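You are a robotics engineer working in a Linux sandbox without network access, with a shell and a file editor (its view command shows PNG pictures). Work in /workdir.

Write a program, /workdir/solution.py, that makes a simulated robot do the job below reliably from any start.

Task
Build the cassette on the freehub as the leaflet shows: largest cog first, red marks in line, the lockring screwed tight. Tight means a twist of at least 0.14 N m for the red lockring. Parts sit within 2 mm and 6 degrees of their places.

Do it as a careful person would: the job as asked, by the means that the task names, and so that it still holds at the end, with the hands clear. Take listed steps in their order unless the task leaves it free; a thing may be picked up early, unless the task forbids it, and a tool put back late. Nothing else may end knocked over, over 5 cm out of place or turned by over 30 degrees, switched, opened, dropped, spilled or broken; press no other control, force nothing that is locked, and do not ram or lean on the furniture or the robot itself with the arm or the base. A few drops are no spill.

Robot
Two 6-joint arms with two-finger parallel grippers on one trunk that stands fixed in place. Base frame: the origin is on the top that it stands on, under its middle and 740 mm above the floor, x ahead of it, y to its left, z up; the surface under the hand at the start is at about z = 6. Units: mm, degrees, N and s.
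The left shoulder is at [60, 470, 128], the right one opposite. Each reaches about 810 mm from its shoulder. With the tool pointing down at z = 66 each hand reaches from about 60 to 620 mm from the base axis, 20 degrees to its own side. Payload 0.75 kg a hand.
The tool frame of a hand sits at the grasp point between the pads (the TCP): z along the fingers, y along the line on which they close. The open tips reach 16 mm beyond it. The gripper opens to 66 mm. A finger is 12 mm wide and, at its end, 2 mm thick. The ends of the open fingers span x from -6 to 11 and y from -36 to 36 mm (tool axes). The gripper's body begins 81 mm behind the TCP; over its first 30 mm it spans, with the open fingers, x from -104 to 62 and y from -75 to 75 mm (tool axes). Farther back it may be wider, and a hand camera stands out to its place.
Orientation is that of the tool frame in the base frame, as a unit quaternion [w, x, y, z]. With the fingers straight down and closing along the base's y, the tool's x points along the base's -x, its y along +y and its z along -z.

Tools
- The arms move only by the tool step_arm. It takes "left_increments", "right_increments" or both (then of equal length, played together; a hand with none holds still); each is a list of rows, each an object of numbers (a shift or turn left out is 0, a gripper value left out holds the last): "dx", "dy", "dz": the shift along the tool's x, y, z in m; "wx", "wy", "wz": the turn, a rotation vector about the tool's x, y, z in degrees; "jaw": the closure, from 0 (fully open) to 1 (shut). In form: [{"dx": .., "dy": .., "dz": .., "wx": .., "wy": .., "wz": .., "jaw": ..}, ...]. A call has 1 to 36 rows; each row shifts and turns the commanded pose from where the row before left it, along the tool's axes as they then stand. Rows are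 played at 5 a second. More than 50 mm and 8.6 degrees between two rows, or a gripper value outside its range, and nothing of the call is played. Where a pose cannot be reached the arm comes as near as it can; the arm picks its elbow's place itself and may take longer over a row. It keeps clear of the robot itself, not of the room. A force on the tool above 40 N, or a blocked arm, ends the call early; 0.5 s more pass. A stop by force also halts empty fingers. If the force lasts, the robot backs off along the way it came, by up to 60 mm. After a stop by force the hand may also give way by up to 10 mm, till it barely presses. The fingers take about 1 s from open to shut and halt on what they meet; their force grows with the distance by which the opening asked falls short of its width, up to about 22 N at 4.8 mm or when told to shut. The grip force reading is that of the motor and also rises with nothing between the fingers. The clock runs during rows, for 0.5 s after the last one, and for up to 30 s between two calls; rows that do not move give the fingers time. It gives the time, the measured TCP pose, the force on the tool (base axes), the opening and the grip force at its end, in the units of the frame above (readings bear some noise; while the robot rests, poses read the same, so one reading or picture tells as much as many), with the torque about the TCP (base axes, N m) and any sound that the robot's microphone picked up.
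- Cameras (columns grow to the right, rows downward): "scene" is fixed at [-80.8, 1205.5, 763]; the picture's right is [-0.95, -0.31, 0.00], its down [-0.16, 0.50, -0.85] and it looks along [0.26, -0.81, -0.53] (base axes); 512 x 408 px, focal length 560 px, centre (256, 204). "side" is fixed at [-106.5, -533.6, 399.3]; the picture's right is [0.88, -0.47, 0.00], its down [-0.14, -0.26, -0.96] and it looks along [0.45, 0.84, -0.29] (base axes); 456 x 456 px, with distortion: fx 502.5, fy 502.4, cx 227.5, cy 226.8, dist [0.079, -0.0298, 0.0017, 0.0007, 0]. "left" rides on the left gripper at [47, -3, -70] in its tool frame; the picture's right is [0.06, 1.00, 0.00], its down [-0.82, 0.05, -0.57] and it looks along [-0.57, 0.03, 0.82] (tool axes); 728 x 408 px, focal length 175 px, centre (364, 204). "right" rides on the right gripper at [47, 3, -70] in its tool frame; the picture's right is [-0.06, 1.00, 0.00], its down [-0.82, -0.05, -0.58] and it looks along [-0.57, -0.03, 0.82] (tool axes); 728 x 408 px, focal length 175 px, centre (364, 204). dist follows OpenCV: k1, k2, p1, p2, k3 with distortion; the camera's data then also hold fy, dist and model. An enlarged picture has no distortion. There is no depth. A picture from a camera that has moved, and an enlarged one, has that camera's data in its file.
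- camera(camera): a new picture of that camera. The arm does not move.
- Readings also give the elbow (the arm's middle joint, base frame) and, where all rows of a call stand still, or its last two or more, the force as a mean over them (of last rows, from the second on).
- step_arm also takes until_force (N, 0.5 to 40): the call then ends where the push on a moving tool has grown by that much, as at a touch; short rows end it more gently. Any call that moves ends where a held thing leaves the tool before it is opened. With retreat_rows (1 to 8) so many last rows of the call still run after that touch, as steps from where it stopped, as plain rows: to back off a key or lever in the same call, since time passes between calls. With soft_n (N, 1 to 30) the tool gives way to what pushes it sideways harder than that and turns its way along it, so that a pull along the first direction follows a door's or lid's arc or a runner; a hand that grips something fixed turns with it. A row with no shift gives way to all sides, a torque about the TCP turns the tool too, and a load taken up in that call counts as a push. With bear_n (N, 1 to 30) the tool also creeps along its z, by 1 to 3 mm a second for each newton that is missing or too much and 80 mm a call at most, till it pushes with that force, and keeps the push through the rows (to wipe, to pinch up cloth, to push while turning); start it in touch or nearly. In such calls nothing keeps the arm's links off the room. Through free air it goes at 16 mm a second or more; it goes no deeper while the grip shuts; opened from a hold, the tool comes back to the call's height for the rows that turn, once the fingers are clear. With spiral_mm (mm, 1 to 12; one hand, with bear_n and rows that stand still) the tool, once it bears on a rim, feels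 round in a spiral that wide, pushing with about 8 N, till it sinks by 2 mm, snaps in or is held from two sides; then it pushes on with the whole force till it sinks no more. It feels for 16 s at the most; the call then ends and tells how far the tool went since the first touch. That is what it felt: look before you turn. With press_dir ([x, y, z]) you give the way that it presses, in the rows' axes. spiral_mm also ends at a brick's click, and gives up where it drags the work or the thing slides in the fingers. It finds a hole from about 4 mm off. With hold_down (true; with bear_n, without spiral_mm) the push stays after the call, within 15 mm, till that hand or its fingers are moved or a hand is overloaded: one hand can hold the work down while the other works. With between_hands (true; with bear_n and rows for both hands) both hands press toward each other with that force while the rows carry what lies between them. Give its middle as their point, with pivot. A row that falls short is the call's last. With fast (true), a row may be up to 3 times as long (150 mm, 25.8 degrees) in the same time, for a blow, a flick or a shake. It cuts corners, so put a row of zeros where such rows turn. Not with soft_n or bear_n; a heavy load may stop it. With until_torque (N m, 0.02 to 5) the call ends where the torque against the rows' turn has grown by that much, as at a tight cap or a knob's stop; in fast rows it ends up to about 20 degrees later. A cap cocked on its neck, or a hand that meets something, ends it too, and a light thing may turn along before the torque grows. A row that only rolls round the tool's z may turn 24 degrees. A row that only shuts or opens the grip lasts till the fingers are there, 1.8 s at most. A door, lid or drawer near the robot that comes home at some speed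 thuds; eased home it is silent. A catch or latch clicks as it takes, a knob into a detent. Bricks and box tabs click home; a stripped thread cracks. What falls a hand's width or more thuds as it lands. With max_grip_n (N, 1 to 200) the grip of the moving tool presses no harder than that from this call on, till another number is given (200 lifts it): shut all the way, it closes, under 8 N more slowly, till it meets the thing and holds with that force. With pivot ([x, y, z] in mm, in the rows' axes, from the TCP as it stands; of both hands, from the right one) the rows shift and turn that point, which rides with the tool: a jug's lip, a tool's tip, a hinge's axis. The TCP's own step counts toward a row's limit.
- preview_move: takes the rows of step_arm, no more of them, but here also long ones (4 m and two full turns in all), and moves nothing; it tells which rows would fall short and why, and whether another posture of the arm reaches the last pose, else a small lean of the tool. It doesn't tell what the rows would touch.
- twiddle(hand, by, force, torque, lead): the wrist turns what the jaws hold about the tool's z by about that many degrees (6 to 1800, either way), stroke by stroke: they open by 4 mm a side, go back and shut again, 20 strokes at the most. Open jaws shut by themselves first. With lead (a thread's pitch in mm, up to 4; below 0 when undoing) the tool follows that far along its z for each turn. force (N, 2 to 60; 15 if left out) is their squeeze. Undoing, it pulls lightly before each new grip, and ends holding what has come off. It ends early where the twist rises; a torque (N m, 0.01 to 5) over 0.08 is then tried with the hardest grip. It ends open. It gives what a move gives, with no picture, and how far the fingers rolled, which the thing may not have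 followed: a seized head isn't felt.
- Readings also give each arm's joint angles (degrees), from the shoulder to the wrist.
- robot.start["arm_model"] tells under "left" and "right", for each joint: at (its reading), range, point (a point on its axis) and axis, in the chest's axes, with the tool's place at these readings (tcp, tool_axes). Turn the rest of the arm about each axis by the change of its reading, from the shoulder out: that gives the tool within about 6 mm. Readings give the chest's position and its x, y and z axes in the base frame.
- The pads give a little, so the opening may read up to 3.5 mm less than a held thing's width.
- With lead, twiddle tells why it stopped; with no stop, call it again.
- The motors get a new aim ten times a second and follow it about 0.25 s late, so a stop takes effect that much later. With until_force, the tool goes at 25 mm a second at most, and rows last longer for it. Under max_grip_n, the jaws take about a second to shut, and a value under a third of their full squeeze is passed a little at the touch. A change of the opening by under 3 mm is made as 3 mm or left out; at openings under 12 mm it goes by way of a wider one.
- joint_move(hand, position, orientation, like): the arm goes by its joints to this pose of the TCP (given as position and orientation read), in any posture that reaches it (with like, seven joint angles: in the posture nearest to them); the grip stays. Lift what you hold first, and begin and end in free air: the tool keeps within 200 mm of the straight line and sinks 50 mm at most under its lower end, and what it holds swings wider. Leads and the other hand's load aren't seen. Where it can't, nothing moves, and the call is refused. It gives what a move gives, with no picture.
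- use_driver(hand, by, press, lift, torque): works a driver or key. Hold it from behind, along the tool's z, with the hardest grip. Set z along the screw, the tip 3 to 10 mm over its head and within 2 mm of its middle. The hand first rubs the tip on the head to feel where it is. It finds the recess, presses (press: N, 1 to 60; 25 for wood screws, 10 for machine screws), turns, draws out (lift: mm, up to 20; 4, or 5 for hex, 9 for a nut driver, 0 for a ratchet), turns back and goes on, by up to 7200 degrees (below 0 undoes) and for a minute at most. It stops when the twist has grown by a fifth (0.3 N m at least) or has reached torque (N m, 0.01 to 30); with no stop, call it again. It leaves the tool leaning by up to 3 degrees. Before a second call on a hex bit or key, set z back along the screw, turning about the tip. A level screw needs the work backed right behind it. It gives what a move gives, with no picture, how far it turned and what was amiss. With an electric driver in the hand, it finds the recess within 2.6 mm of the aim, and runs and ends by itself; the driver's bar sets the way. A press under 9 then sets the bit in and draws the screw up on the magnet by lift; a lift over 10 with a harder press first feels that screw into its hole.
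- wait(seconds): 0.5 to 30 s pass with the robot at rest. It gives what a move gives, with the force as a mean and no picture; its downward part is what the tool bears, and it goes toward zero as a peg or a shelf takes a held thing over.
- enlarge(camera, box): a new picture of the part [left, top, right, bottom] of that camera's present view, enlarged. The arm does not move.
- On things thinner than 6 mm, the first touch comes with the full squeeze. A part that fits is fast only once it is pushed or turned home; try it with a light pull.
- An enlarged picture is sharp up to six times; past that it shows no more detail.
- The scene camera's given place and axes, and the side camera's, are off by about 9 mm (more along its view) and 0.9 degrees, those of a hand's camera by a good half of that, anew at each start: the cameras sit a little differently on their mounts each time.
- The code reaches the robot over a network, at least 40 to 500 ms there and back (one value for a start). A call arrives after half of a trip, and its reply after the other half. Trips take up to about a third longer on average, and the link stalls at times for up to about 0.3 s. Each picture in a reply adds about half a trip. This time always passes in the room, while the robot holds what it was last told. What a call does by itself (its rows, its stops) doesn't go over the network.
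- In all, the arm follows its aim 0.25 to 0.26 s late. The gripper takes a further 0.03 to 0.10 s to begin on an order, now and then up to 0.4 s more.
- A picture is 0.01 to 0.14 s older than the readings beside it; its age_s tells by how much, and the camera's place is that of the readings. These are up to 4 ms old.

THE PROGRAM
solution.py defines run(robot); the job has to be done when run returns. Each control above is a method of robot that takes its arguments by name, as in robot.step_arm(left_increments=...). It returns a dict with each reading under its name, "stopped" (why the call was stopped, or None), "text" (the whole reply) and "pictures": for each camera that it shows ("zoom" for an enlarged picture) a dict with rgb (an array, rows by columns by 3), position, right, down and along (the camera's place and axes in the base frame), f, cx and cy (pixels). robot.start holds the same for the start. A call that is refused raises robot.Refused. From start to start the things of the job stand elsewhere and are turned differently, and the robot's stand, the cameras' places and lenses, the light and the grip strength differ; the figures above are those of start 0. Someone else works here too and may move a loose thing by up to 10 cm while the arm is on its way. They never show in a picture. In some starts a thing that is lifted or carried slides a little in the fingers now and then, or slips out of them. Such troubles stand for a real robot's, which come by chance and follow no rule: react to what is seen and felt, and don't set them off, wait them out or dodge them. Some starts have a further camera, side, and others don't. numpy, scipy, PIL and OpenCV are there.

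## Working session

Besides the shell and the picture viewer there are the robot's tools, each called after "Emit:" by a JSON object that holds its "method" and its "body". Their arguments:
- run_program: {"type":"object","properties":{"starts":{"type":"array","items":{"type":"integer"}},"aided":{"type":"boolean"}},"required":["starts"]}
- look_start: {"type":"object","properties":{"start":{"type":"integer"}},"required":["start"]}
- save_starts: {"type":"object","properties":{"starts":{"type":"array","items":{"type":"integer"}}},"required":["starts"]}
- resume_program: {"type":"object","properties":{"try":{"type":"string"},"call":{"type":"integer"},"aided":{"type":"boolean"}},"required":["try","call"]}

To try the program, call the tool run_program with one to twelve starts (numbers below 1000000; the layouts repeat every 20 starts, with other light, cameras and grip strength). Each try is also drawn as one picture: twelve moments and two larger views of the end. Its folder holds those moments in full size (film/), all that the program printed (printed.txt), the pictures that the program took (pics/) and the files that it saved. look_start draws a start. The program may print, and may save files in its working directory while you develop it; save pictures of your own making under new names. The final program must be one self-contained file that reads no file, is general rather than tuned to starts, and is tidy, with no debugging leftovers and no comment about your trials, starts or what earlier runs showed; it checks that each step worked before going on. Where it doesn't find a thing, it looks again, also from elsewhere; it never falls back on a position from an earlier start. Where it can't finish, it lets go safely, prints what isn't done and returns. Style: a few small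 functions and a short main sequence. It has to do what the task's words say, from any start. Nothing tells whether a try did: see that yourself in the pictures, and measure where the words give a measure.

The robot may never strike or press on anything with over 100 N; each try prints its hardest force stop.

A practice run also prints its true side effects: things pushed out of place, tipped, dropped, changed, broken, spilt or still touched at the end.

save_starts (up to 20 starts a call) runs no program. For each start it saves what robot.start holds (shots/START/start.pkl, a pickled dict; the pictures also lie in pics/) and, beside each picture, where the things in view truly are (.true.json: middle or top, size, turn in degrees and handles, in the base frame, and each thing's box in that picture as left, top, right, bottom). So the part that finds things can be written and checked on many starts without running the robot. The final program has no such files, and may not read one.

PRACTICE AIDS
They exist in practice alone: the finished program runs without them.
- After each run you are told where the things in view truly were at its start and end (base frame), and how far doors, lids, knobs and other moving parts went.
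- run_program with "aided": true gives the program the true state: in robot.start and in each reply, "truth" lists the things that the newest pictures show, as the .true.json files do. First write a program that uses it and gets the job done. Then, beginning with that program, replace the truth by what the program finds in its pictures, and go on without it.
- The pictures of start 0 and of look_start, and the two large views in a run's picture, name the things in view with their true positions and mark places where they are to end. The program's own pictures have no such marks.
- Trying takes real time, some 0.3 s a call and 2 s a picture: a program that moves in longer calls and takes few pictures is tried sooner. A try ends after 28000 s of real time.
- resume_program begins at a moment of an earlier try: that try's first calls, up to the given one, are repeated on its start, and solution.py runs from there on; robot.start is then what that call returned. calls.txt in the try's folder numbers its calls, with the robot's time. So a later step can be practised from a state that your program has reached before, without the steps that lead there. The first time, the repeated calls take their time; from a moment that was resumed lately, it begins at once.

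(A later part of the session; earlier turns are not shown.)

View /workdir/view/out.png

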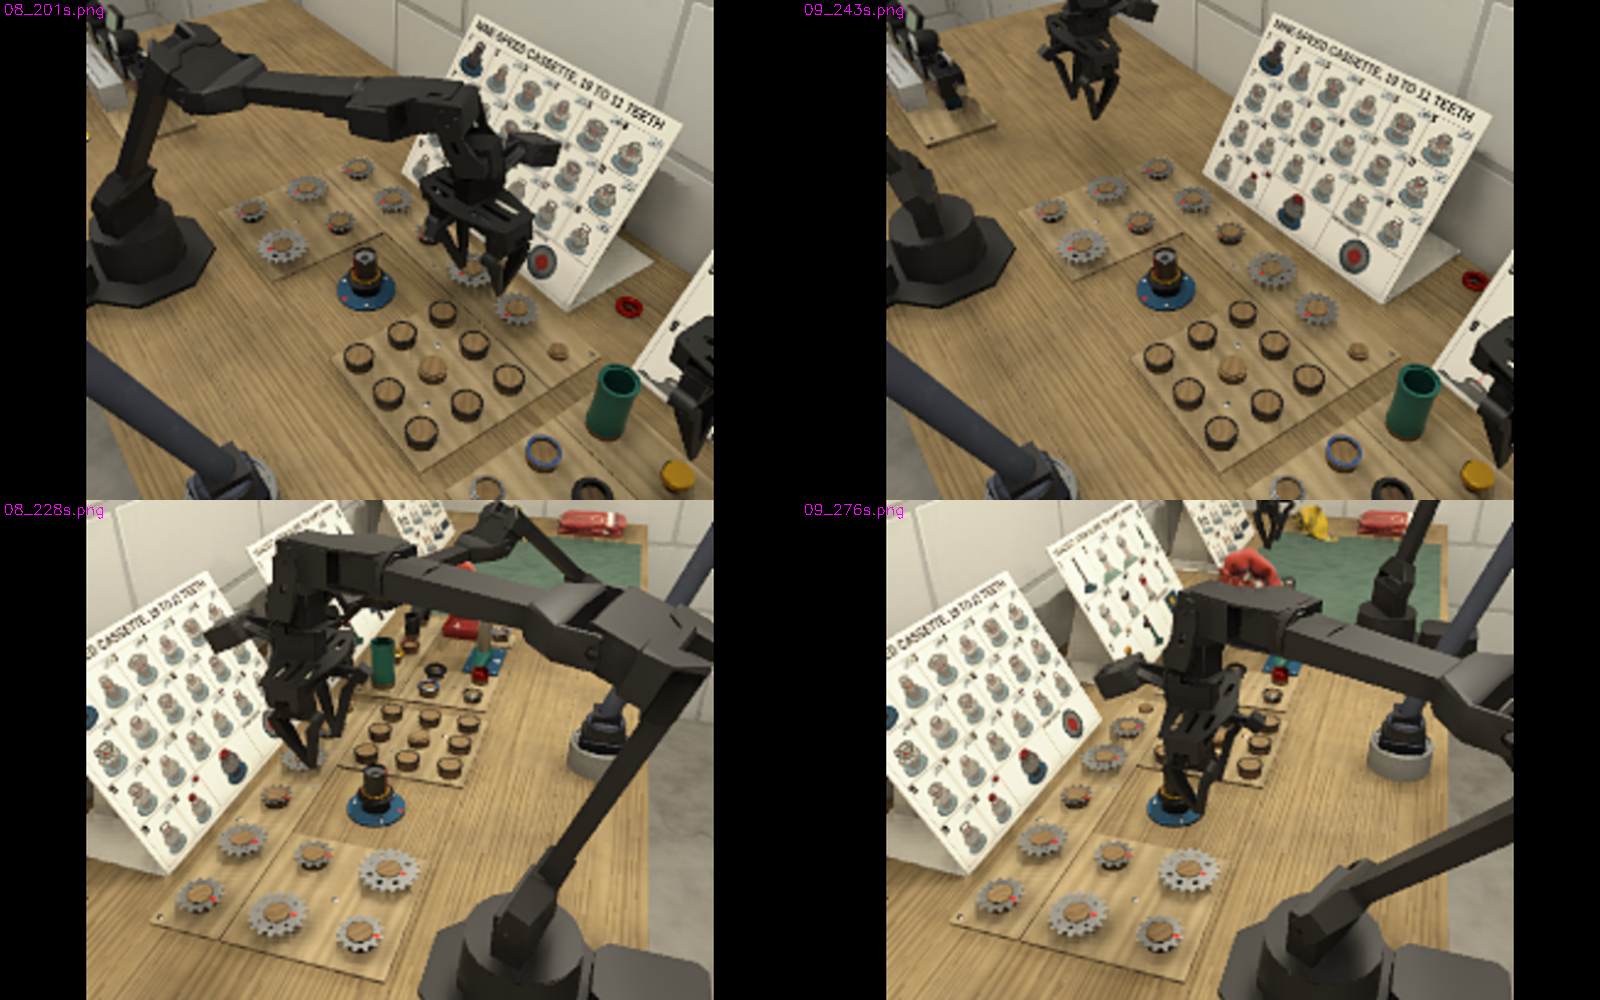

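```bash
cd /workdir; ls runs/040_start6 | grep -v jpg | tr '\n' ' '; ls runs/040_start6/film; python - <<'E'
import cv2,numpy as np
a=cv2.imread('/workdir/runs/040_start6/film.png'); print(a.shape); cv2.imwrite('/workdir/view/out.png',a[600:])
E
```

```text
calls.txt film film.png kept.pkl log.txt pics printed.txt solution.py trace.pkl 00_0s.png
01_24s.png
02_37s.png
03_59s.png
04_82s.png
05_103s.png
06_114s.png
07_139s.png
08_163s.png
09_196s.png
10_224s.png
11_254s.png
(1000, 1280, 3)
```

View /workdir/view/out.png

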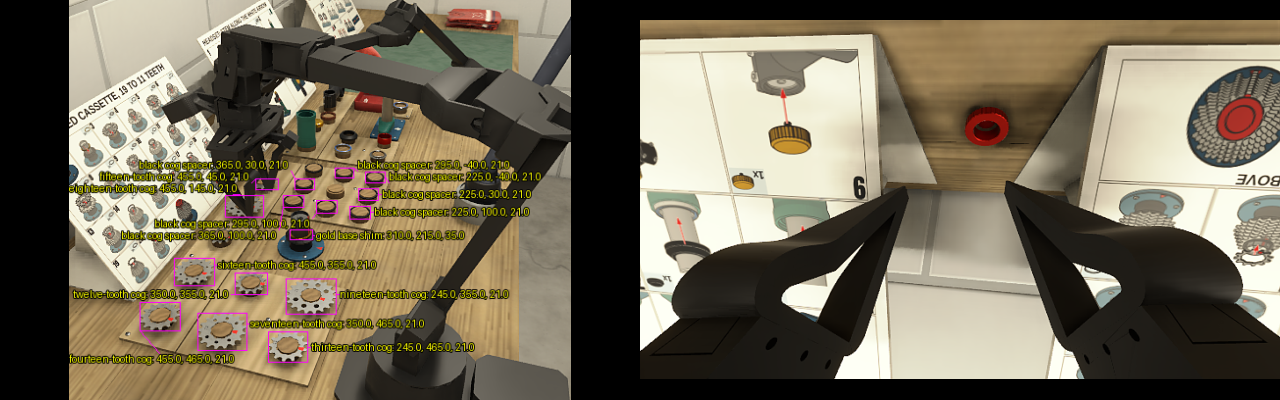

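```bash
cd /workdir; ls; ls v2; cat v2/mk.sh; wc -l v2/*.py; cat v2/a_base.py
```

```text
__pycache__
dev
pics
runs
shots
solution.py
start0
v2
view
a_base.py
a_base_v3.py
a_base_v5.py
a_base_v6.py
b_job.py
b_job_old.py
b_job_v3.py
b_job_v4.py
b_job_v5.py
b_job_v6.py
bias.py
dbg.py
dist.py
ed.py
hung.py
lg.sh
mk.sh
mv.py
seg.sh
slides.py
sm.py
t1.py
t2.py
tr.py
x1.py
x2.py
x3.py
x4.py
x5.py
x6.py
cd /workdir/v2 && cat a_base.py b_job.py dbg.py "$@" > ../solution.py && python -m py_compile ../solution.py && echo ok
   437 v2/a_base.py
   366 v2/a_base_v3.py
   423 v2/a_base_v5.py
   432 v2/a_base_v6.py
   456 v2/b_job.py
   259 v2/b_job_old.py
   292 v2/b_job_v3.py
   333 v2/b_job_v4.py
   437 v2/b_job_v5.py
   419 v2/b_job_v6.py
    24 v2/bias.py
    62 v2/dbg.py
    13 v2/dist.py
     5 v2/ed.py
    17 v2/hung.py
    14 v2/mv.py
    18 v2/slides.py
    31 v2/sm.py
    22 v2/t1.py
    15 v2/t2.py
    23 v2/tr.py
    30 v2/x1.py
    17 v2/x2.py
    42 v2/x3.py
    17 v2/x4.py
     5 v2/x5.py
    14 v2/x6.py
  4223 total
"""Build the cassette on the freehub: shim, cogs and spacers in turn, then the lockring."""
from collections import namedtuple

import cv2
import numpy as np
from numpy.linalg import inv, norm
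from scipy.spatial.transform import Rotation

# The hand, in its own frame: the edges of a finger's end, and the middle between the two ends.
DOWN = np.diag([-1.0, 1.0, -1.0])
FINGER = np.array([[14.4, 12.6, -7.7], [9.39, 1.5, 17.3], [9.4, 0, 17.2], [-0.54, 0, 17.05], [-9.5, 2.5, -8.0]])
TIP = np.array([4.4, 0, 17.1])
# Degrees by which each joint's aim must lead it to bear the arm's weight and to overcome its friction,
# and how both grow with the joint's lever, in mm of the hand's height a degree.
PLAY = np.array([[-0.05, 0.62, -0.75, -0.05, -0.2, 0], [0.08, 0, 0.27, 0.15, 0.12, 0.05]])
LOAD = np.array([[0, -0.165, 0.21, 0, 0, 0], [0, 0.083, 0, 0, 0, 0]])
# Outward, sideways and upward: the pull in N under which the arm creeps, and its stiffness in N a mm.
CREEP, STIFFNESS = np.array([[6, 1.3, 2], [9, 6, 6]])
# A tooth's flank: its phase in degrees from the tip, and its height over the pitch circle.
TOOTH = ([0, 43, 49, 56, 64, 71, 79, 86, 94, 109, 131, 154, 180],
         [2, 2, 1.55, 0.91, 0.1, -0.59, -1.31, -1.82, -2.24, -2.79, -3.26, -3.54, -3.64])
# Weights of red, green and blue that tell each kind of surface from what lies round it; steel may look darker too.
BRIGHT, STEEL, RED, BLUE, GOLD, DARK = np.array(
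    [[.3, .3, .4, 0], [-.3, 0, 1.3, 1], [1, -.8, -.2, 0], [-.7, 0, .7, 0], [.4, .6, -1.2, 0], [-.8, -.2, 0, 0]])
# The freehub: height of its top rim, and from there the face of its foot and the seat of the first part.
TOP, FOOT, SEAT = 71.8, -67.6, -38.1
BORE = 16.3
ROUND = np.arange(0, 360, 10)


class Failure(Exception):
    """The job can't go on."""


# Poses are 4 x 4 matrices, in mm; angles are in degrees.

def turn(*vector):
    return Rotation.from_rotvec(np.ravel(vector), degrees=True).as_matrix()


def pose(p=(0, 0, 0), R=np.eye(3)):
    M = np.eye(4)
    M[:3, :3], M[:3, 3] = R, p
    return M


def spin(*vector):
    return pose(R=turn(*vector))


def apply(M, points):
    return np.asarray(points) @ M[:3, :3].T + M[:3, 3]


def offset(A, B):
    """The shift and the turn that take pose B to pose A."""
    return np.r_[A[:3, 3] - B[:3, 3], Rotation.from_matrix(A[:3, :3] @ B[:3, :3].T).as_rotvec(degrees=True)]


def moved(M, shift, rotation=(0, 0, 0)):
    return pose(M[:3, 3] + shift, turn(rotation) @ M[:3, :3])


def bearing(v):
    return np.degrees(np.arctan2(v[1], v[0]))


def tilt(M):
    return np.degrees(np.arccos(min(1, abs(M[2, 2]))))


def polar(r, a, z=0):
    return np.c_[r * np.cos(np.radians(a)), r * np.sin(np.radians(a)), z + 0 * np.asarray(a)]


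# An outline tells, for an eye in the thing's frame, rows of [point, direction of the edge, colour on its left].

def curve(f, t, colour):
    return np.c_[f(t), f(t + 0.5) - f(t - 0.5), np.tile(colour, (len(t), 1))]


def arc(r, z, colour, middle=0, half=180, n=60):
    return curve(lambda a: polar(r, a, z), middle + half * (2 * np.arange(n) + 1 - n) / n, colour)


def path(corners, colour, counts):
    return np.vstack([curve(lambda t: a + np.outer((t + 1) / (n + 1), b - a), np.arange(n), colour)
                      for a, b, n in zip(corners, corners[1:], counts) if n])


def wall(r, height, colour, eye, bore=False):
    edge = arc(r, 0, colour, n=72)
    facing = ((eye - edge[:, :3])[:, :2] * edge[:, :2]).sum(1) > 0
    edge[facing != bore, 2] = -height
    return edge


def hub_outline(eye):
    """The freehub's frame lies in the middle of its top rim; the red arrow on its foot is on its -x."""
    near, arrow = bearing(eye), np.array([[-31, 0], [-41.5, 5], [-41.5, -5], [-31, 0]])
    return np.vstack([arc(6.05, -6.75, -BRIGHT, n=40), arc(14.85, -6.65, BRIGHT, near + 180, 70, 30),
                      arc(14.96, -0.14, BRIGHT, near, 75, 30), arc(44.2, FOOT, BLUE, near, 120, 80),
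                      path(np.c_[arrow, [FOOT + 1.8] * 4], RED, [10, 8, 10])])


def finger_outline(gap):
    right = FINGER + [0, gap / 2, 0]
    return np.vstack([path(right, DARK, [16, 0, 12, 16]), path(right[::-1] * [1, -1, 1], DARK, [16, 12, 0, 16])])


# A part's frame lies in the middle of its top face; a cog's red mark is on its -x.
# Clarity is the share of its outline that commonly shows; each tint weighs red, green, blue and 1 to above 0 on its face.

Part = namedtuple('Part', 'name radius height outline clarity teeth tints pegged rough',
                  defaults=[1, 0, [(0, 0, 0, 1)], None, 0.12])


def cog(teeth):
    pitch = 6.35 / np.sin(np.pi / teeth)
    phases = (360 * np.arange(teeth)[:, None] + [-20, 20, 60, 75, 115, 160, 200, 245, 285, 300]).ravel()
    edge = curve(lambda t: polar(pitch + np.interp(abs((t + 180) % 360 - 180), *TOOTH), 180 + t / teeth), phases, STEEL)
    return Part(f'{teeth}-tooth cog', pitch + 1.5, 1.8, lambda eye: edge, 1, teeth)


def shim_outline(eye):
    return np.vstack([arc(21, 0, GOLD, n=72), arc(17.9, 0, -GOLD, bearing(eye), 100, 40)])


def spacer_outline(eye):
    return np.vstack([wall(21, 2.56, DARK, eye), wall(17.9, 2.56, -DARK, eye, bore=True)])


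def pegged_outline(eye):
    return np.vstack([wall(21, 2.56, DARK, eye), arc(16, 0.44, -DARK, n=72)])


def lockring_outline(eye):
    near, shade = bearing(eye), np.array([.6, 0, 0, 1])
    return np.vstack([arc(19.4, -0.4, RED, near + 180, 115, 56), arc(19.4, -6, RED, near, 50, 16),
                      arc(19, 0, shade, near, 50, 16), arc(12.3, 0, shade * [-1, 1, 1, 1], n=36)])


SHIM = Part('gold shim', 21, 1.85, shim_outline, 0.7)
SPACER = Part('spacer', 21, 2.56, spacer_outline, 0.85, tints=[(1, 0, -1, 45), (-1, 0, 1.2, 22)], pegged=pegged_outline)
LOCKRING = Part('lockring', 19.4, 12, lockring_outline, 0.85, tints=[(1, -1.8, 0, -10)], rough=0.3)
HUB_FOOT = Part('freehub', 44.2, 4.2, lambda eye: arc(44.2, 0, BLUE))


def variants(yaws=(0,), tilts=(), heights=(0,)):
    leans = [np.zeros(3)] + [t * axis for k, t in enumerate(tilts, 1) for axis in polar(1, np.arange(0, 360, 60 / k))]
    return [pose([0, 0, z], turn(lean) @ turn(0, 0, a)) for z in heights for lean in leans for a in yaws]


def tooth_turns(part):
    return np.arange(-2, 3) * 72 / part.teeth if part.teeth else (0,)


class Picture:
    """A hand camera's picture, with the pose from which it was taken."""

    def __init__(self, shot, lens):
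        self.image = cv2.GaussianBlur(shot['rgb'].astype('f4'), (0, 0), 0.8)
        self.f, self.centre, self.lens = shot['f'], np.array([shot['cx'], shot['cy']]) - 0.5, lens

    def pixels(self, points):
        p = apply(inv(self.lens), points)
        return self.centre + self.f * p[..., :2] / np.maximum(p[..., 2:], 1)

    def sample(self, u, blur=0):
        image = cv2.GaussianBlur(self.image, (0, 0), blur) if blur > 0.5 else self.image
        return cv2.remap(image, *np.moveaxis(u.astype('f4'), -1, 0), cv2.INTER_LINEAR, borderValue=(np.nan,) * 3)

    def hide(self, *clouds):
        """Blank out what some points enclose; a second cloud leaves a hole."""
        hulls = [cv2.convexHull(np.int32(self.pixels(points))) for points in clouds]
        cv2.fillPoly(self.image, hulls, (np.nan,) * 3)
        cv2.polylines(self.image, hulls, True, (np.nan,) * 3, 7)

    def search(self, outline, W, span, variants=(np.eye(4),), step=0.5):
        """The variants of pose W, each shifted in W's plane to where its outline meets the most contrast; best first."""
        eye = apply(inv(W), self.lens[:3, 3])
        flat = lambda p: (p[..., :2] - eye[:2]) * eye[2] / (eye[2] - p[..., 2:]) / step
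        edges = [outline(apply(inv(V), eye)) for V in variants]
        spots = [flat(apply(V, edge[:, :3])) - flat(np.zeros(3)) for V, edge in zip(variants, edges)]
        half, room = int(min(np.abs(spots).max(), 100 / step)) + 2, int(span / step)
        g = np.arange(-half - room, half + room + 1) * step
        grid = apply(W, np.stack(np.meshgrid(g, g, [0]), -1)[:, :, 0])
        top = self.sample(self.pixels(grid), 0.6 * step * self.f / norm(eye))
        slope = np.nan_to_num(np.gradient(top, axis=1) + 1j * np.gradient(top, axis=0))
        slope /= norm(slope, axis=2, keepdims=True) + 8
        slope = np.dstack([slope, (slope ** 2).sum(2)]).astype('c8')
        matches = []
        for V, edge, spot in zip(variants, edges, spots):
            along = flat(apply(V, edge[:, :3] + 0.01 * edge[:, 3:6])) - flat(np.zeros(3)) - spot
            left = along @ [[1j], [-1]] * np.sign(eye[2]) / norm(along, axis=1, keepdims=True)
            kernel = np.zeros((2 * half + 1, 2 * half + 1, 4), 'c8')
            cells = np.int32(spot.T[::-1].clip(-half, half) + half + 0.5)
            np.add.at(kernel, tuple(cells), left ** [1, 1, 1, 2] * edge[:, 6:] / len(edge))
            score = sum(cv2.matchTemplate(f(slope), f(kernel), cv2.TM_CCORR) for f in (np.real, np.imag))
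            shift = (np.array(cv2.minMaxLoc(score)[3]) - room) * step * (1 - V[2, 3] / eye[2])
            matches.append((score.max(), W @ moved(V, [*shift, 0])))
        return [M for _, M in sorted(matches, key=lambda match: -match[0])]

    def edges(self, edge, W, reach):
        """Where an outline is drawn, its normals, and how far along them the picture's own edges lie."""
        u = self.pixels(apply(W, edge[:, :3]))
        along = self.pixels(apply(W, edge[:, :3] + 0.01 * edge[:, 3:6])) - u
        n = along[:, ::-1] * [-1, 1] / (norm(along, axis=1, keepdims=True) + 1e-12)
        s = np.arange(-reach - 1, reach + 1.01, 0.5)
        v = self.sample(u[:, None] + s[:, None] * n[:, None])
        drop = v[:, :-2] - v[:, 2:]
        seen = np.isfinite(drop).all((1, 2))
        d = np.nan_to_num((drop * edge[:, None, 6:9]).sum(-1))
        d = np.maximum(d, -d * edge[:, 9:])
        i, k = np.arange(len(d)), d[:, 1:-1].argmax(1) + 1
        a, b, c = d[i, k - 1], d[i, k], d[i, k + 1]
        at = s[k + 1] + np.clip(0.25 * (a - c) / np.minimum(a - 2 * b + c, -1e-6), -0.25, 0.25)
        return u, n, at, seen, seen & (b > 2.5), np.sign(np.nan_to_num(drop[i, k]).sum(1))

    def fit(self, outline, W, spread=(3, 3, 3, 3, 3, 3), reach=1.5, rough=0.12):
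        """Refine a pose, and the glow of bright over dark, on the edges; also gives the share of them that fit."""
        scale, x = self.f / norm(W[:3, 3] - self.lens[:3, 3]), np.zeros(7)
        placed, stiff = lambda x: W @ pose(x[:3], turn(x[3:6])), np.diag(1 / np.r_[spread, 0.5] ** 2)
        for r in np.geomspace(max(reach * scale, 2), max(1.8 * rough * scale, 2), 6):
            edge = outline(apply(inv(placed(x)), self.lens[:3, 3]))
            u, n, at, seen, found, glow = self.edges(edge, placed(x), r)
            error = lambda x: (((self.pixels(apply(placed(x), edge[:, :3])) - u) * n).sum(1) - at + glow * x[6]) * found
            for _ in range(4):
                e = error(x)
                J = np.stack([(error(x + d) - e) / 1e-3 for d in np.eye(7) * 1e-3], 1)
                weighed = J.T / (1 + (e / (0.2 * r)) ** 2) ** 2 / (0.4 * r) ** 2
                x = x - np.linalg.solve(weighed @ J + stiff, weighed @ e + stiff @ x)
        good = found & (abs(error(x)) < max(0.7, rough * scale))
        return placed(x), good.sum() / max(seen.sum(), 0.5 * len(edge))

    def locate(self, part, W, span, tilts=(), heights=(0,), step=0.5):
        """A part's pose within some span of pose W, and how well it fits: about 1 where it is plainly seen."""
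        guesses, spread = variants(tooth_turns(part), tilts, heights), (3, 3, 6 * step, 4, 4, 3 if part.teeth else 0.1)
        outlines = [part.outline, part.pegged] if part.pegged and W[2, 3] < 35 else [part.outline]
        fits = [(*self.fit(outline, guess, spread, 3 * step, part.rough), outline) for outline in outlines
                for guess in self.search(outline, W, span, guesses, step)[:1 + len(guesses) // 15]]
        W, _, outline = max(fits, key=lambda found: found[1])
        W, share = self.fit(outline, W, spread, 3 * step, part.rough)
        colours = self.sample(self.pixels(apply(W, polar(part.radius - 1.7, ROUND)))[None])[0]
        face = np.min([colours @ tint[:3] + tint[3] for tint in part.tints], 0)
        if (face < 0).sum() > (face > 0).sum():
            return W, 0
        if part.teeth:
            turns = 360 * np.arange(part.teeth) / part.teeth
            points = np.stack([polar(r, 180 + turns) for r in (19, 20, 21)])
            redness = np.nan_to_num(self.sample(self.pixels(apply(W, points))) @ RED[:3]).mean(0)
            W = W @ spin(0, 0, turns[redness.argmax()] * (redness.max() > 45))
        return W, share / part.clarity


def lens_pose(shot):
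    axes = np.stack([shot['right'], shot['down'], shot['along']], 1)
    return pose(shot['position'], Rotation.from_matrix(axes).as_matrix())


class Hand:
    """One arm. `aim` is its commanded pose, `read` its measured one, and `tool` that with its lean put right."""

    def __init__(self, robot, side, reach=565):
        self.robot, self.side, self.model = robot, side, robot.start['arm_model'][side]
        self.shoulder = np.add(robot.start['chest position'], self.model['point'][1])
        self.note(robot.start)
        self.aim, self.lean, self.reach, self.back = self.read, np.eye(3), reach, np.inf
        self.camera = inv(self.read) @ lens_pose(robot.start['pictures'][side])

    def note(self, reply):
        w, x, y, z = reply[self.side + '_orientation']
        self.read = pose(reply[self.side + '_position'], Rotation.from_quat([x, y, z, w]).as_matrix())
        self.gap, self.joints = reply[self.side + '_finger_gap'], reply[self.side + '_joint angles']
        self.force = np.array(reply[self.side + '_wrist_force'])
        return reply

    @property
    def tool(self):
        return pose(self.read[:3, 3], self.lean @ self.read[:3, :3])

    def level(self, W):
        """Correct the hand's lean by a thing that is known to stand level, and give that thing's pose anew."""
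        before = self.tool
        self.lean = turn(np.degrees(np.cross(W[:3, 2], [0, 0, 1]))) @ self.lean
        return self.tool @ inv(before) @ W

    def within_reach(self, goal, axis=None):
        """Slant a pose, then draw it back, until the wrist is near enough to the shoulder and short of `back`."""
        for _ in range(150):
            wrist = goal[:3, 3] - 200 * self.lean.T @ goal[:3, 2]
            clear = wrist[0] < self.back or tilt(goal) > 33
            if clear and norm(wrist - self.shoulder) < self.reach:
                break
            about = np.cross(wrist - self.shoulder if clear else [1, 0, 0], [0, 0, 1]) if axis is None else axis
            goal = moved(goal, 0, about / norm(about)) if tilt(goal) < 40 else moved(goal, [-1, 0, 0])
        return goal

    def rows(self, aim, step=30):
        d = offset(aim, self.aim)
        n, rows = int(max(norm(d[:3]) / step, norm(d[3:]) / 8)) + 1, []
        for _ in range(n):
            row = np.r_[d[:3] @ self.aim[:3, :3] / 1000, d[3:] @ self.aim[:3, :3]] / n
            rows.append(dict(zip(('dx', 'dy', 'dz', 'wx', 'wy', 'wz'), row.tolist())))
            self.aim = moved(self.aim, d[:3] / n, d[3:] / n)
        return rows

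    def play(self, rows, **options):
        """Play rows; False if the robot stopped them."""
        rows = rows + [{'dx': 0.0}]
        for i in range(0, len(rows), 36):
            if self.note(self.robot.step_arm(**{self.side + '_increments': rows[i:i + 36]}, **options))['stopped']:
                self.aim = self.read
                return False
        lag = offset(self.aim, self.read)
        if norm(lag[:3]) > 45 or norm(lag[3:]) > 9:
            LOG('   LAG', self.side, lag, V(self.read), self.force)
            self.swing(self.read)
            return False
        return True

    def swing(self, aim):
        """Go to a pose by the joints. That also sets the aim anew, which the robot drops where it can't reach it."""
        x, y, z, w = Rotation.from_matrix(aim[:3, :3]).as_quat().tolist()
        try:
            reply = self.robot.joint_move(hand=self.side, position=aim[:3, 3].tolist(), orientation=[w, x, y, z], like=self.joints)
            self.aim = self.read if self.note(reply)['stopped'] else aim
        except self.robot.Refused as e:
            LOG('   REFUSED', e)
            self.aim = self.read

    def go(self, *goals, step=30):
        rows = []
        for goal in map(self.within_reach, goals):
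            rows += self.rows(pose(goal[:3, 3], self.lean.T @ goal[:3, :3]), step)
        return self.play(rows)

    def travel(self, goal):
        """Go to a pose over the top of everything on the bench."""
        raised = lambda M: moved(M, [0, 0, max(0, 135 - M[2, 3])])
        for step in (30, 15, 10):
            if self.go(raised(self.tool), raised(goal), goal, step=step):
                return
            inward = (self.shoulder - self.read[:3, 3]) * [1, 1, 0]
            self.swing(moved(self.read, 20 * inward / norm(inward) + [0, 0, 40]))
        raise Failure(f'the way of the {self.side} hand is blocked')

    def push(self, shift, step=30, **options):
        return self.play(self.rows(moved(self.aim, shift), step), **options)

    def lift(self, height, step=30):
        """Raise the hand by that much, however far it trails its aim."""
        goal = self.read[2, 3] + height
        return all(self.push([0, 0, goal - self.read[2, 3]], step) for _ in range(4) if goal - self.read[2, 3] > 4)

    def roll(self, angle, step, **options):
        """Turn the wrist clockwise, as seen from above."""
        n, self.aim = int(abs(angle) / step) + 1, self.aim @ spin(0, 0, angle)
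        return self.play([{'wz': float(angle / n)}] * n, **options)

    def jacobian(self):
        """How the tool shifts and turns for one degree of each joint."""
        M, axes = np.eye(4), []
        for rest, now, point, axis in zip(self.model['at'], self.joints, self.model['point'], self.model['axis']):
            if any(axis):
                axes.append((M[:3, :3] @ axis, apply(M, point)))
                M = M @ pose(point, turn(np.multiply(axis, now - rest))) @ inv(pose(point))
        return np.array([np.r_[np.radians(np.cross(u, apply(M, self.model['tcp']) - p)), u] for u, p in axes]).T

    def settle(self, goal, held, within=1.2, height=1.5, tries=4):
        """Bring a frame on the hand near a pose in spite of the joints' friction, pulling each joint just enough."""
        for _ in range(tries):
            miss, J = offset(goal, self.tool @ held), self.jacobian()
            if norm(miss[:2]) < within and abs(miss[2]) < height and norm(miss[3:]) < 1.2:
                return True
            need, pull = (np.linalg.solve(J, d) for d in (offset(goal @ inv(held), self.tool), offset(self.aim, self.read)))
            sag, friction = PLAY + LOAD * abs(J[2])
            harder = np.sign(need) * (pull - sag) + np.maximum(0.7 * abs(need), 0.06)
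            enough = np.sign(need) * np.clip(harder, abs(need) + friction, abs(need) + 2.5 * friction + 0.7)
            lead = J @ (sag + np.where(abs(need) < 0.06, 0.7 * (pull - sag), enough))
            if not self.play(self.rows(moved(self.read, lead[:3], lead[3:]))) or self.force[2] > 20:
                self.play(self.rows(self.read))
                break
        return False

    def ease(self, goal, held, within, height=1.0):
        """Bring it onto the pose finely: under a pull too weak to make them slip, the joints creep."""
        self.settle(goal, held, 1, height, 7)
        for _ in range(35):
            outward = turn(0, 0, bearing(self.read[:3, 3] - self.shoulder))
            miss = offset(goal, self.tool @ held)[:3] @ outward
            if norm(miss[:2]) < within:
                return True
            pull = np.clip(miss * [30, 6, 1], -CREEP, CREEP)
            lead = outward @ ((pull + self.force @ outward) / STIFFNESS)
            if not self.play(self.rows(moved(self.aim, lead)) + [{'dx': 0.0}] * int(2 + 8 * min(1, norm(miss[:2])))):
                break
        return False

    def jaws(self, gap, **options):
        return self.play([{'jaw': float(np.clip(1 - gap / 66, 0, 1))}, {'dx': 0.0}], **options)

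    def enlarged(self, box):
        return self.robot.enlarge(camera=self.side, box=[int(b) for b in box])['pictures']['zoom']

    def close_up(self, points):
        wide = Picture(self.robot.start['pictures'][self.side], self.tool @ self.camera)
        u, size = wide.pixels(points), np.array(wide.image.shape[1::-1])
        low = np.clip(u.min(0), 0, size - 40)
        return self.enlarged(np.r_[low, np.clip(u.max(0), low + 40, size)])

    def picture(self, shot):
        pic = Picture(shot, self.tool @ self.camera)
        finger = np.vstack([FINGER, FINGER[[1, 3]] + 2.6 * (FINGER[[0, 4]] - FINGER[[1, 3]])]) + [0, self.gap / 2, 0]
        for side in (1, -1):
            pic.hide(apply(self.tool, finger * [1, side, 1]))
        return pic

    def look(self, W, radius, depth=0):
        """A picture enlarged round a disc or a cylinder, with the fingers blanked out."""
        return self.picture(self.close_up(apply(W, np.vstack([polar(radius, ROUND), polar(radius, ROUND, -depth)]))))

    def see(self, part, W, span, tilts=(), heights=(0,)):
        """Look for a part within some span of a pose; gives its pose and the share of its outline that fits."""
        return self.look(W, part.radius + span + 3).locate(part, W, span, tilts, heights, 0.5 if span < 10 else 0.8)

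    def calibrate(self):
        """Find where the camera truly sits on the hand, from the open fingers."""
        outline = lambda eye: finger_outline(self.gap)
        pic = Picture(self.robot.camera(camera=self.side)['pictures'][self.side], self.camera)
        guesses = [pic.search(outline, pose([0, 0, z]), 20, step=1)[0] for z in range(-16, 17, 4)]
        fits = [pic.fit(outline, guess, (3, 3, 3, .3, .3, .3), 2) for guess in guesses]
        self.camera = inv(max(fits, key=lambda found: found[1])[0]) @ self.camera
        pic = Picture(self.close_up(apply(self.tool, outline(None)[:, :3])), self.camera)
        fingers, share = pic.fit(outline, np.eye(4), (2, 2, 2, .4, .4, .4), 1)
        self.camera = inv(fingers) @ self.camera
        return share
```

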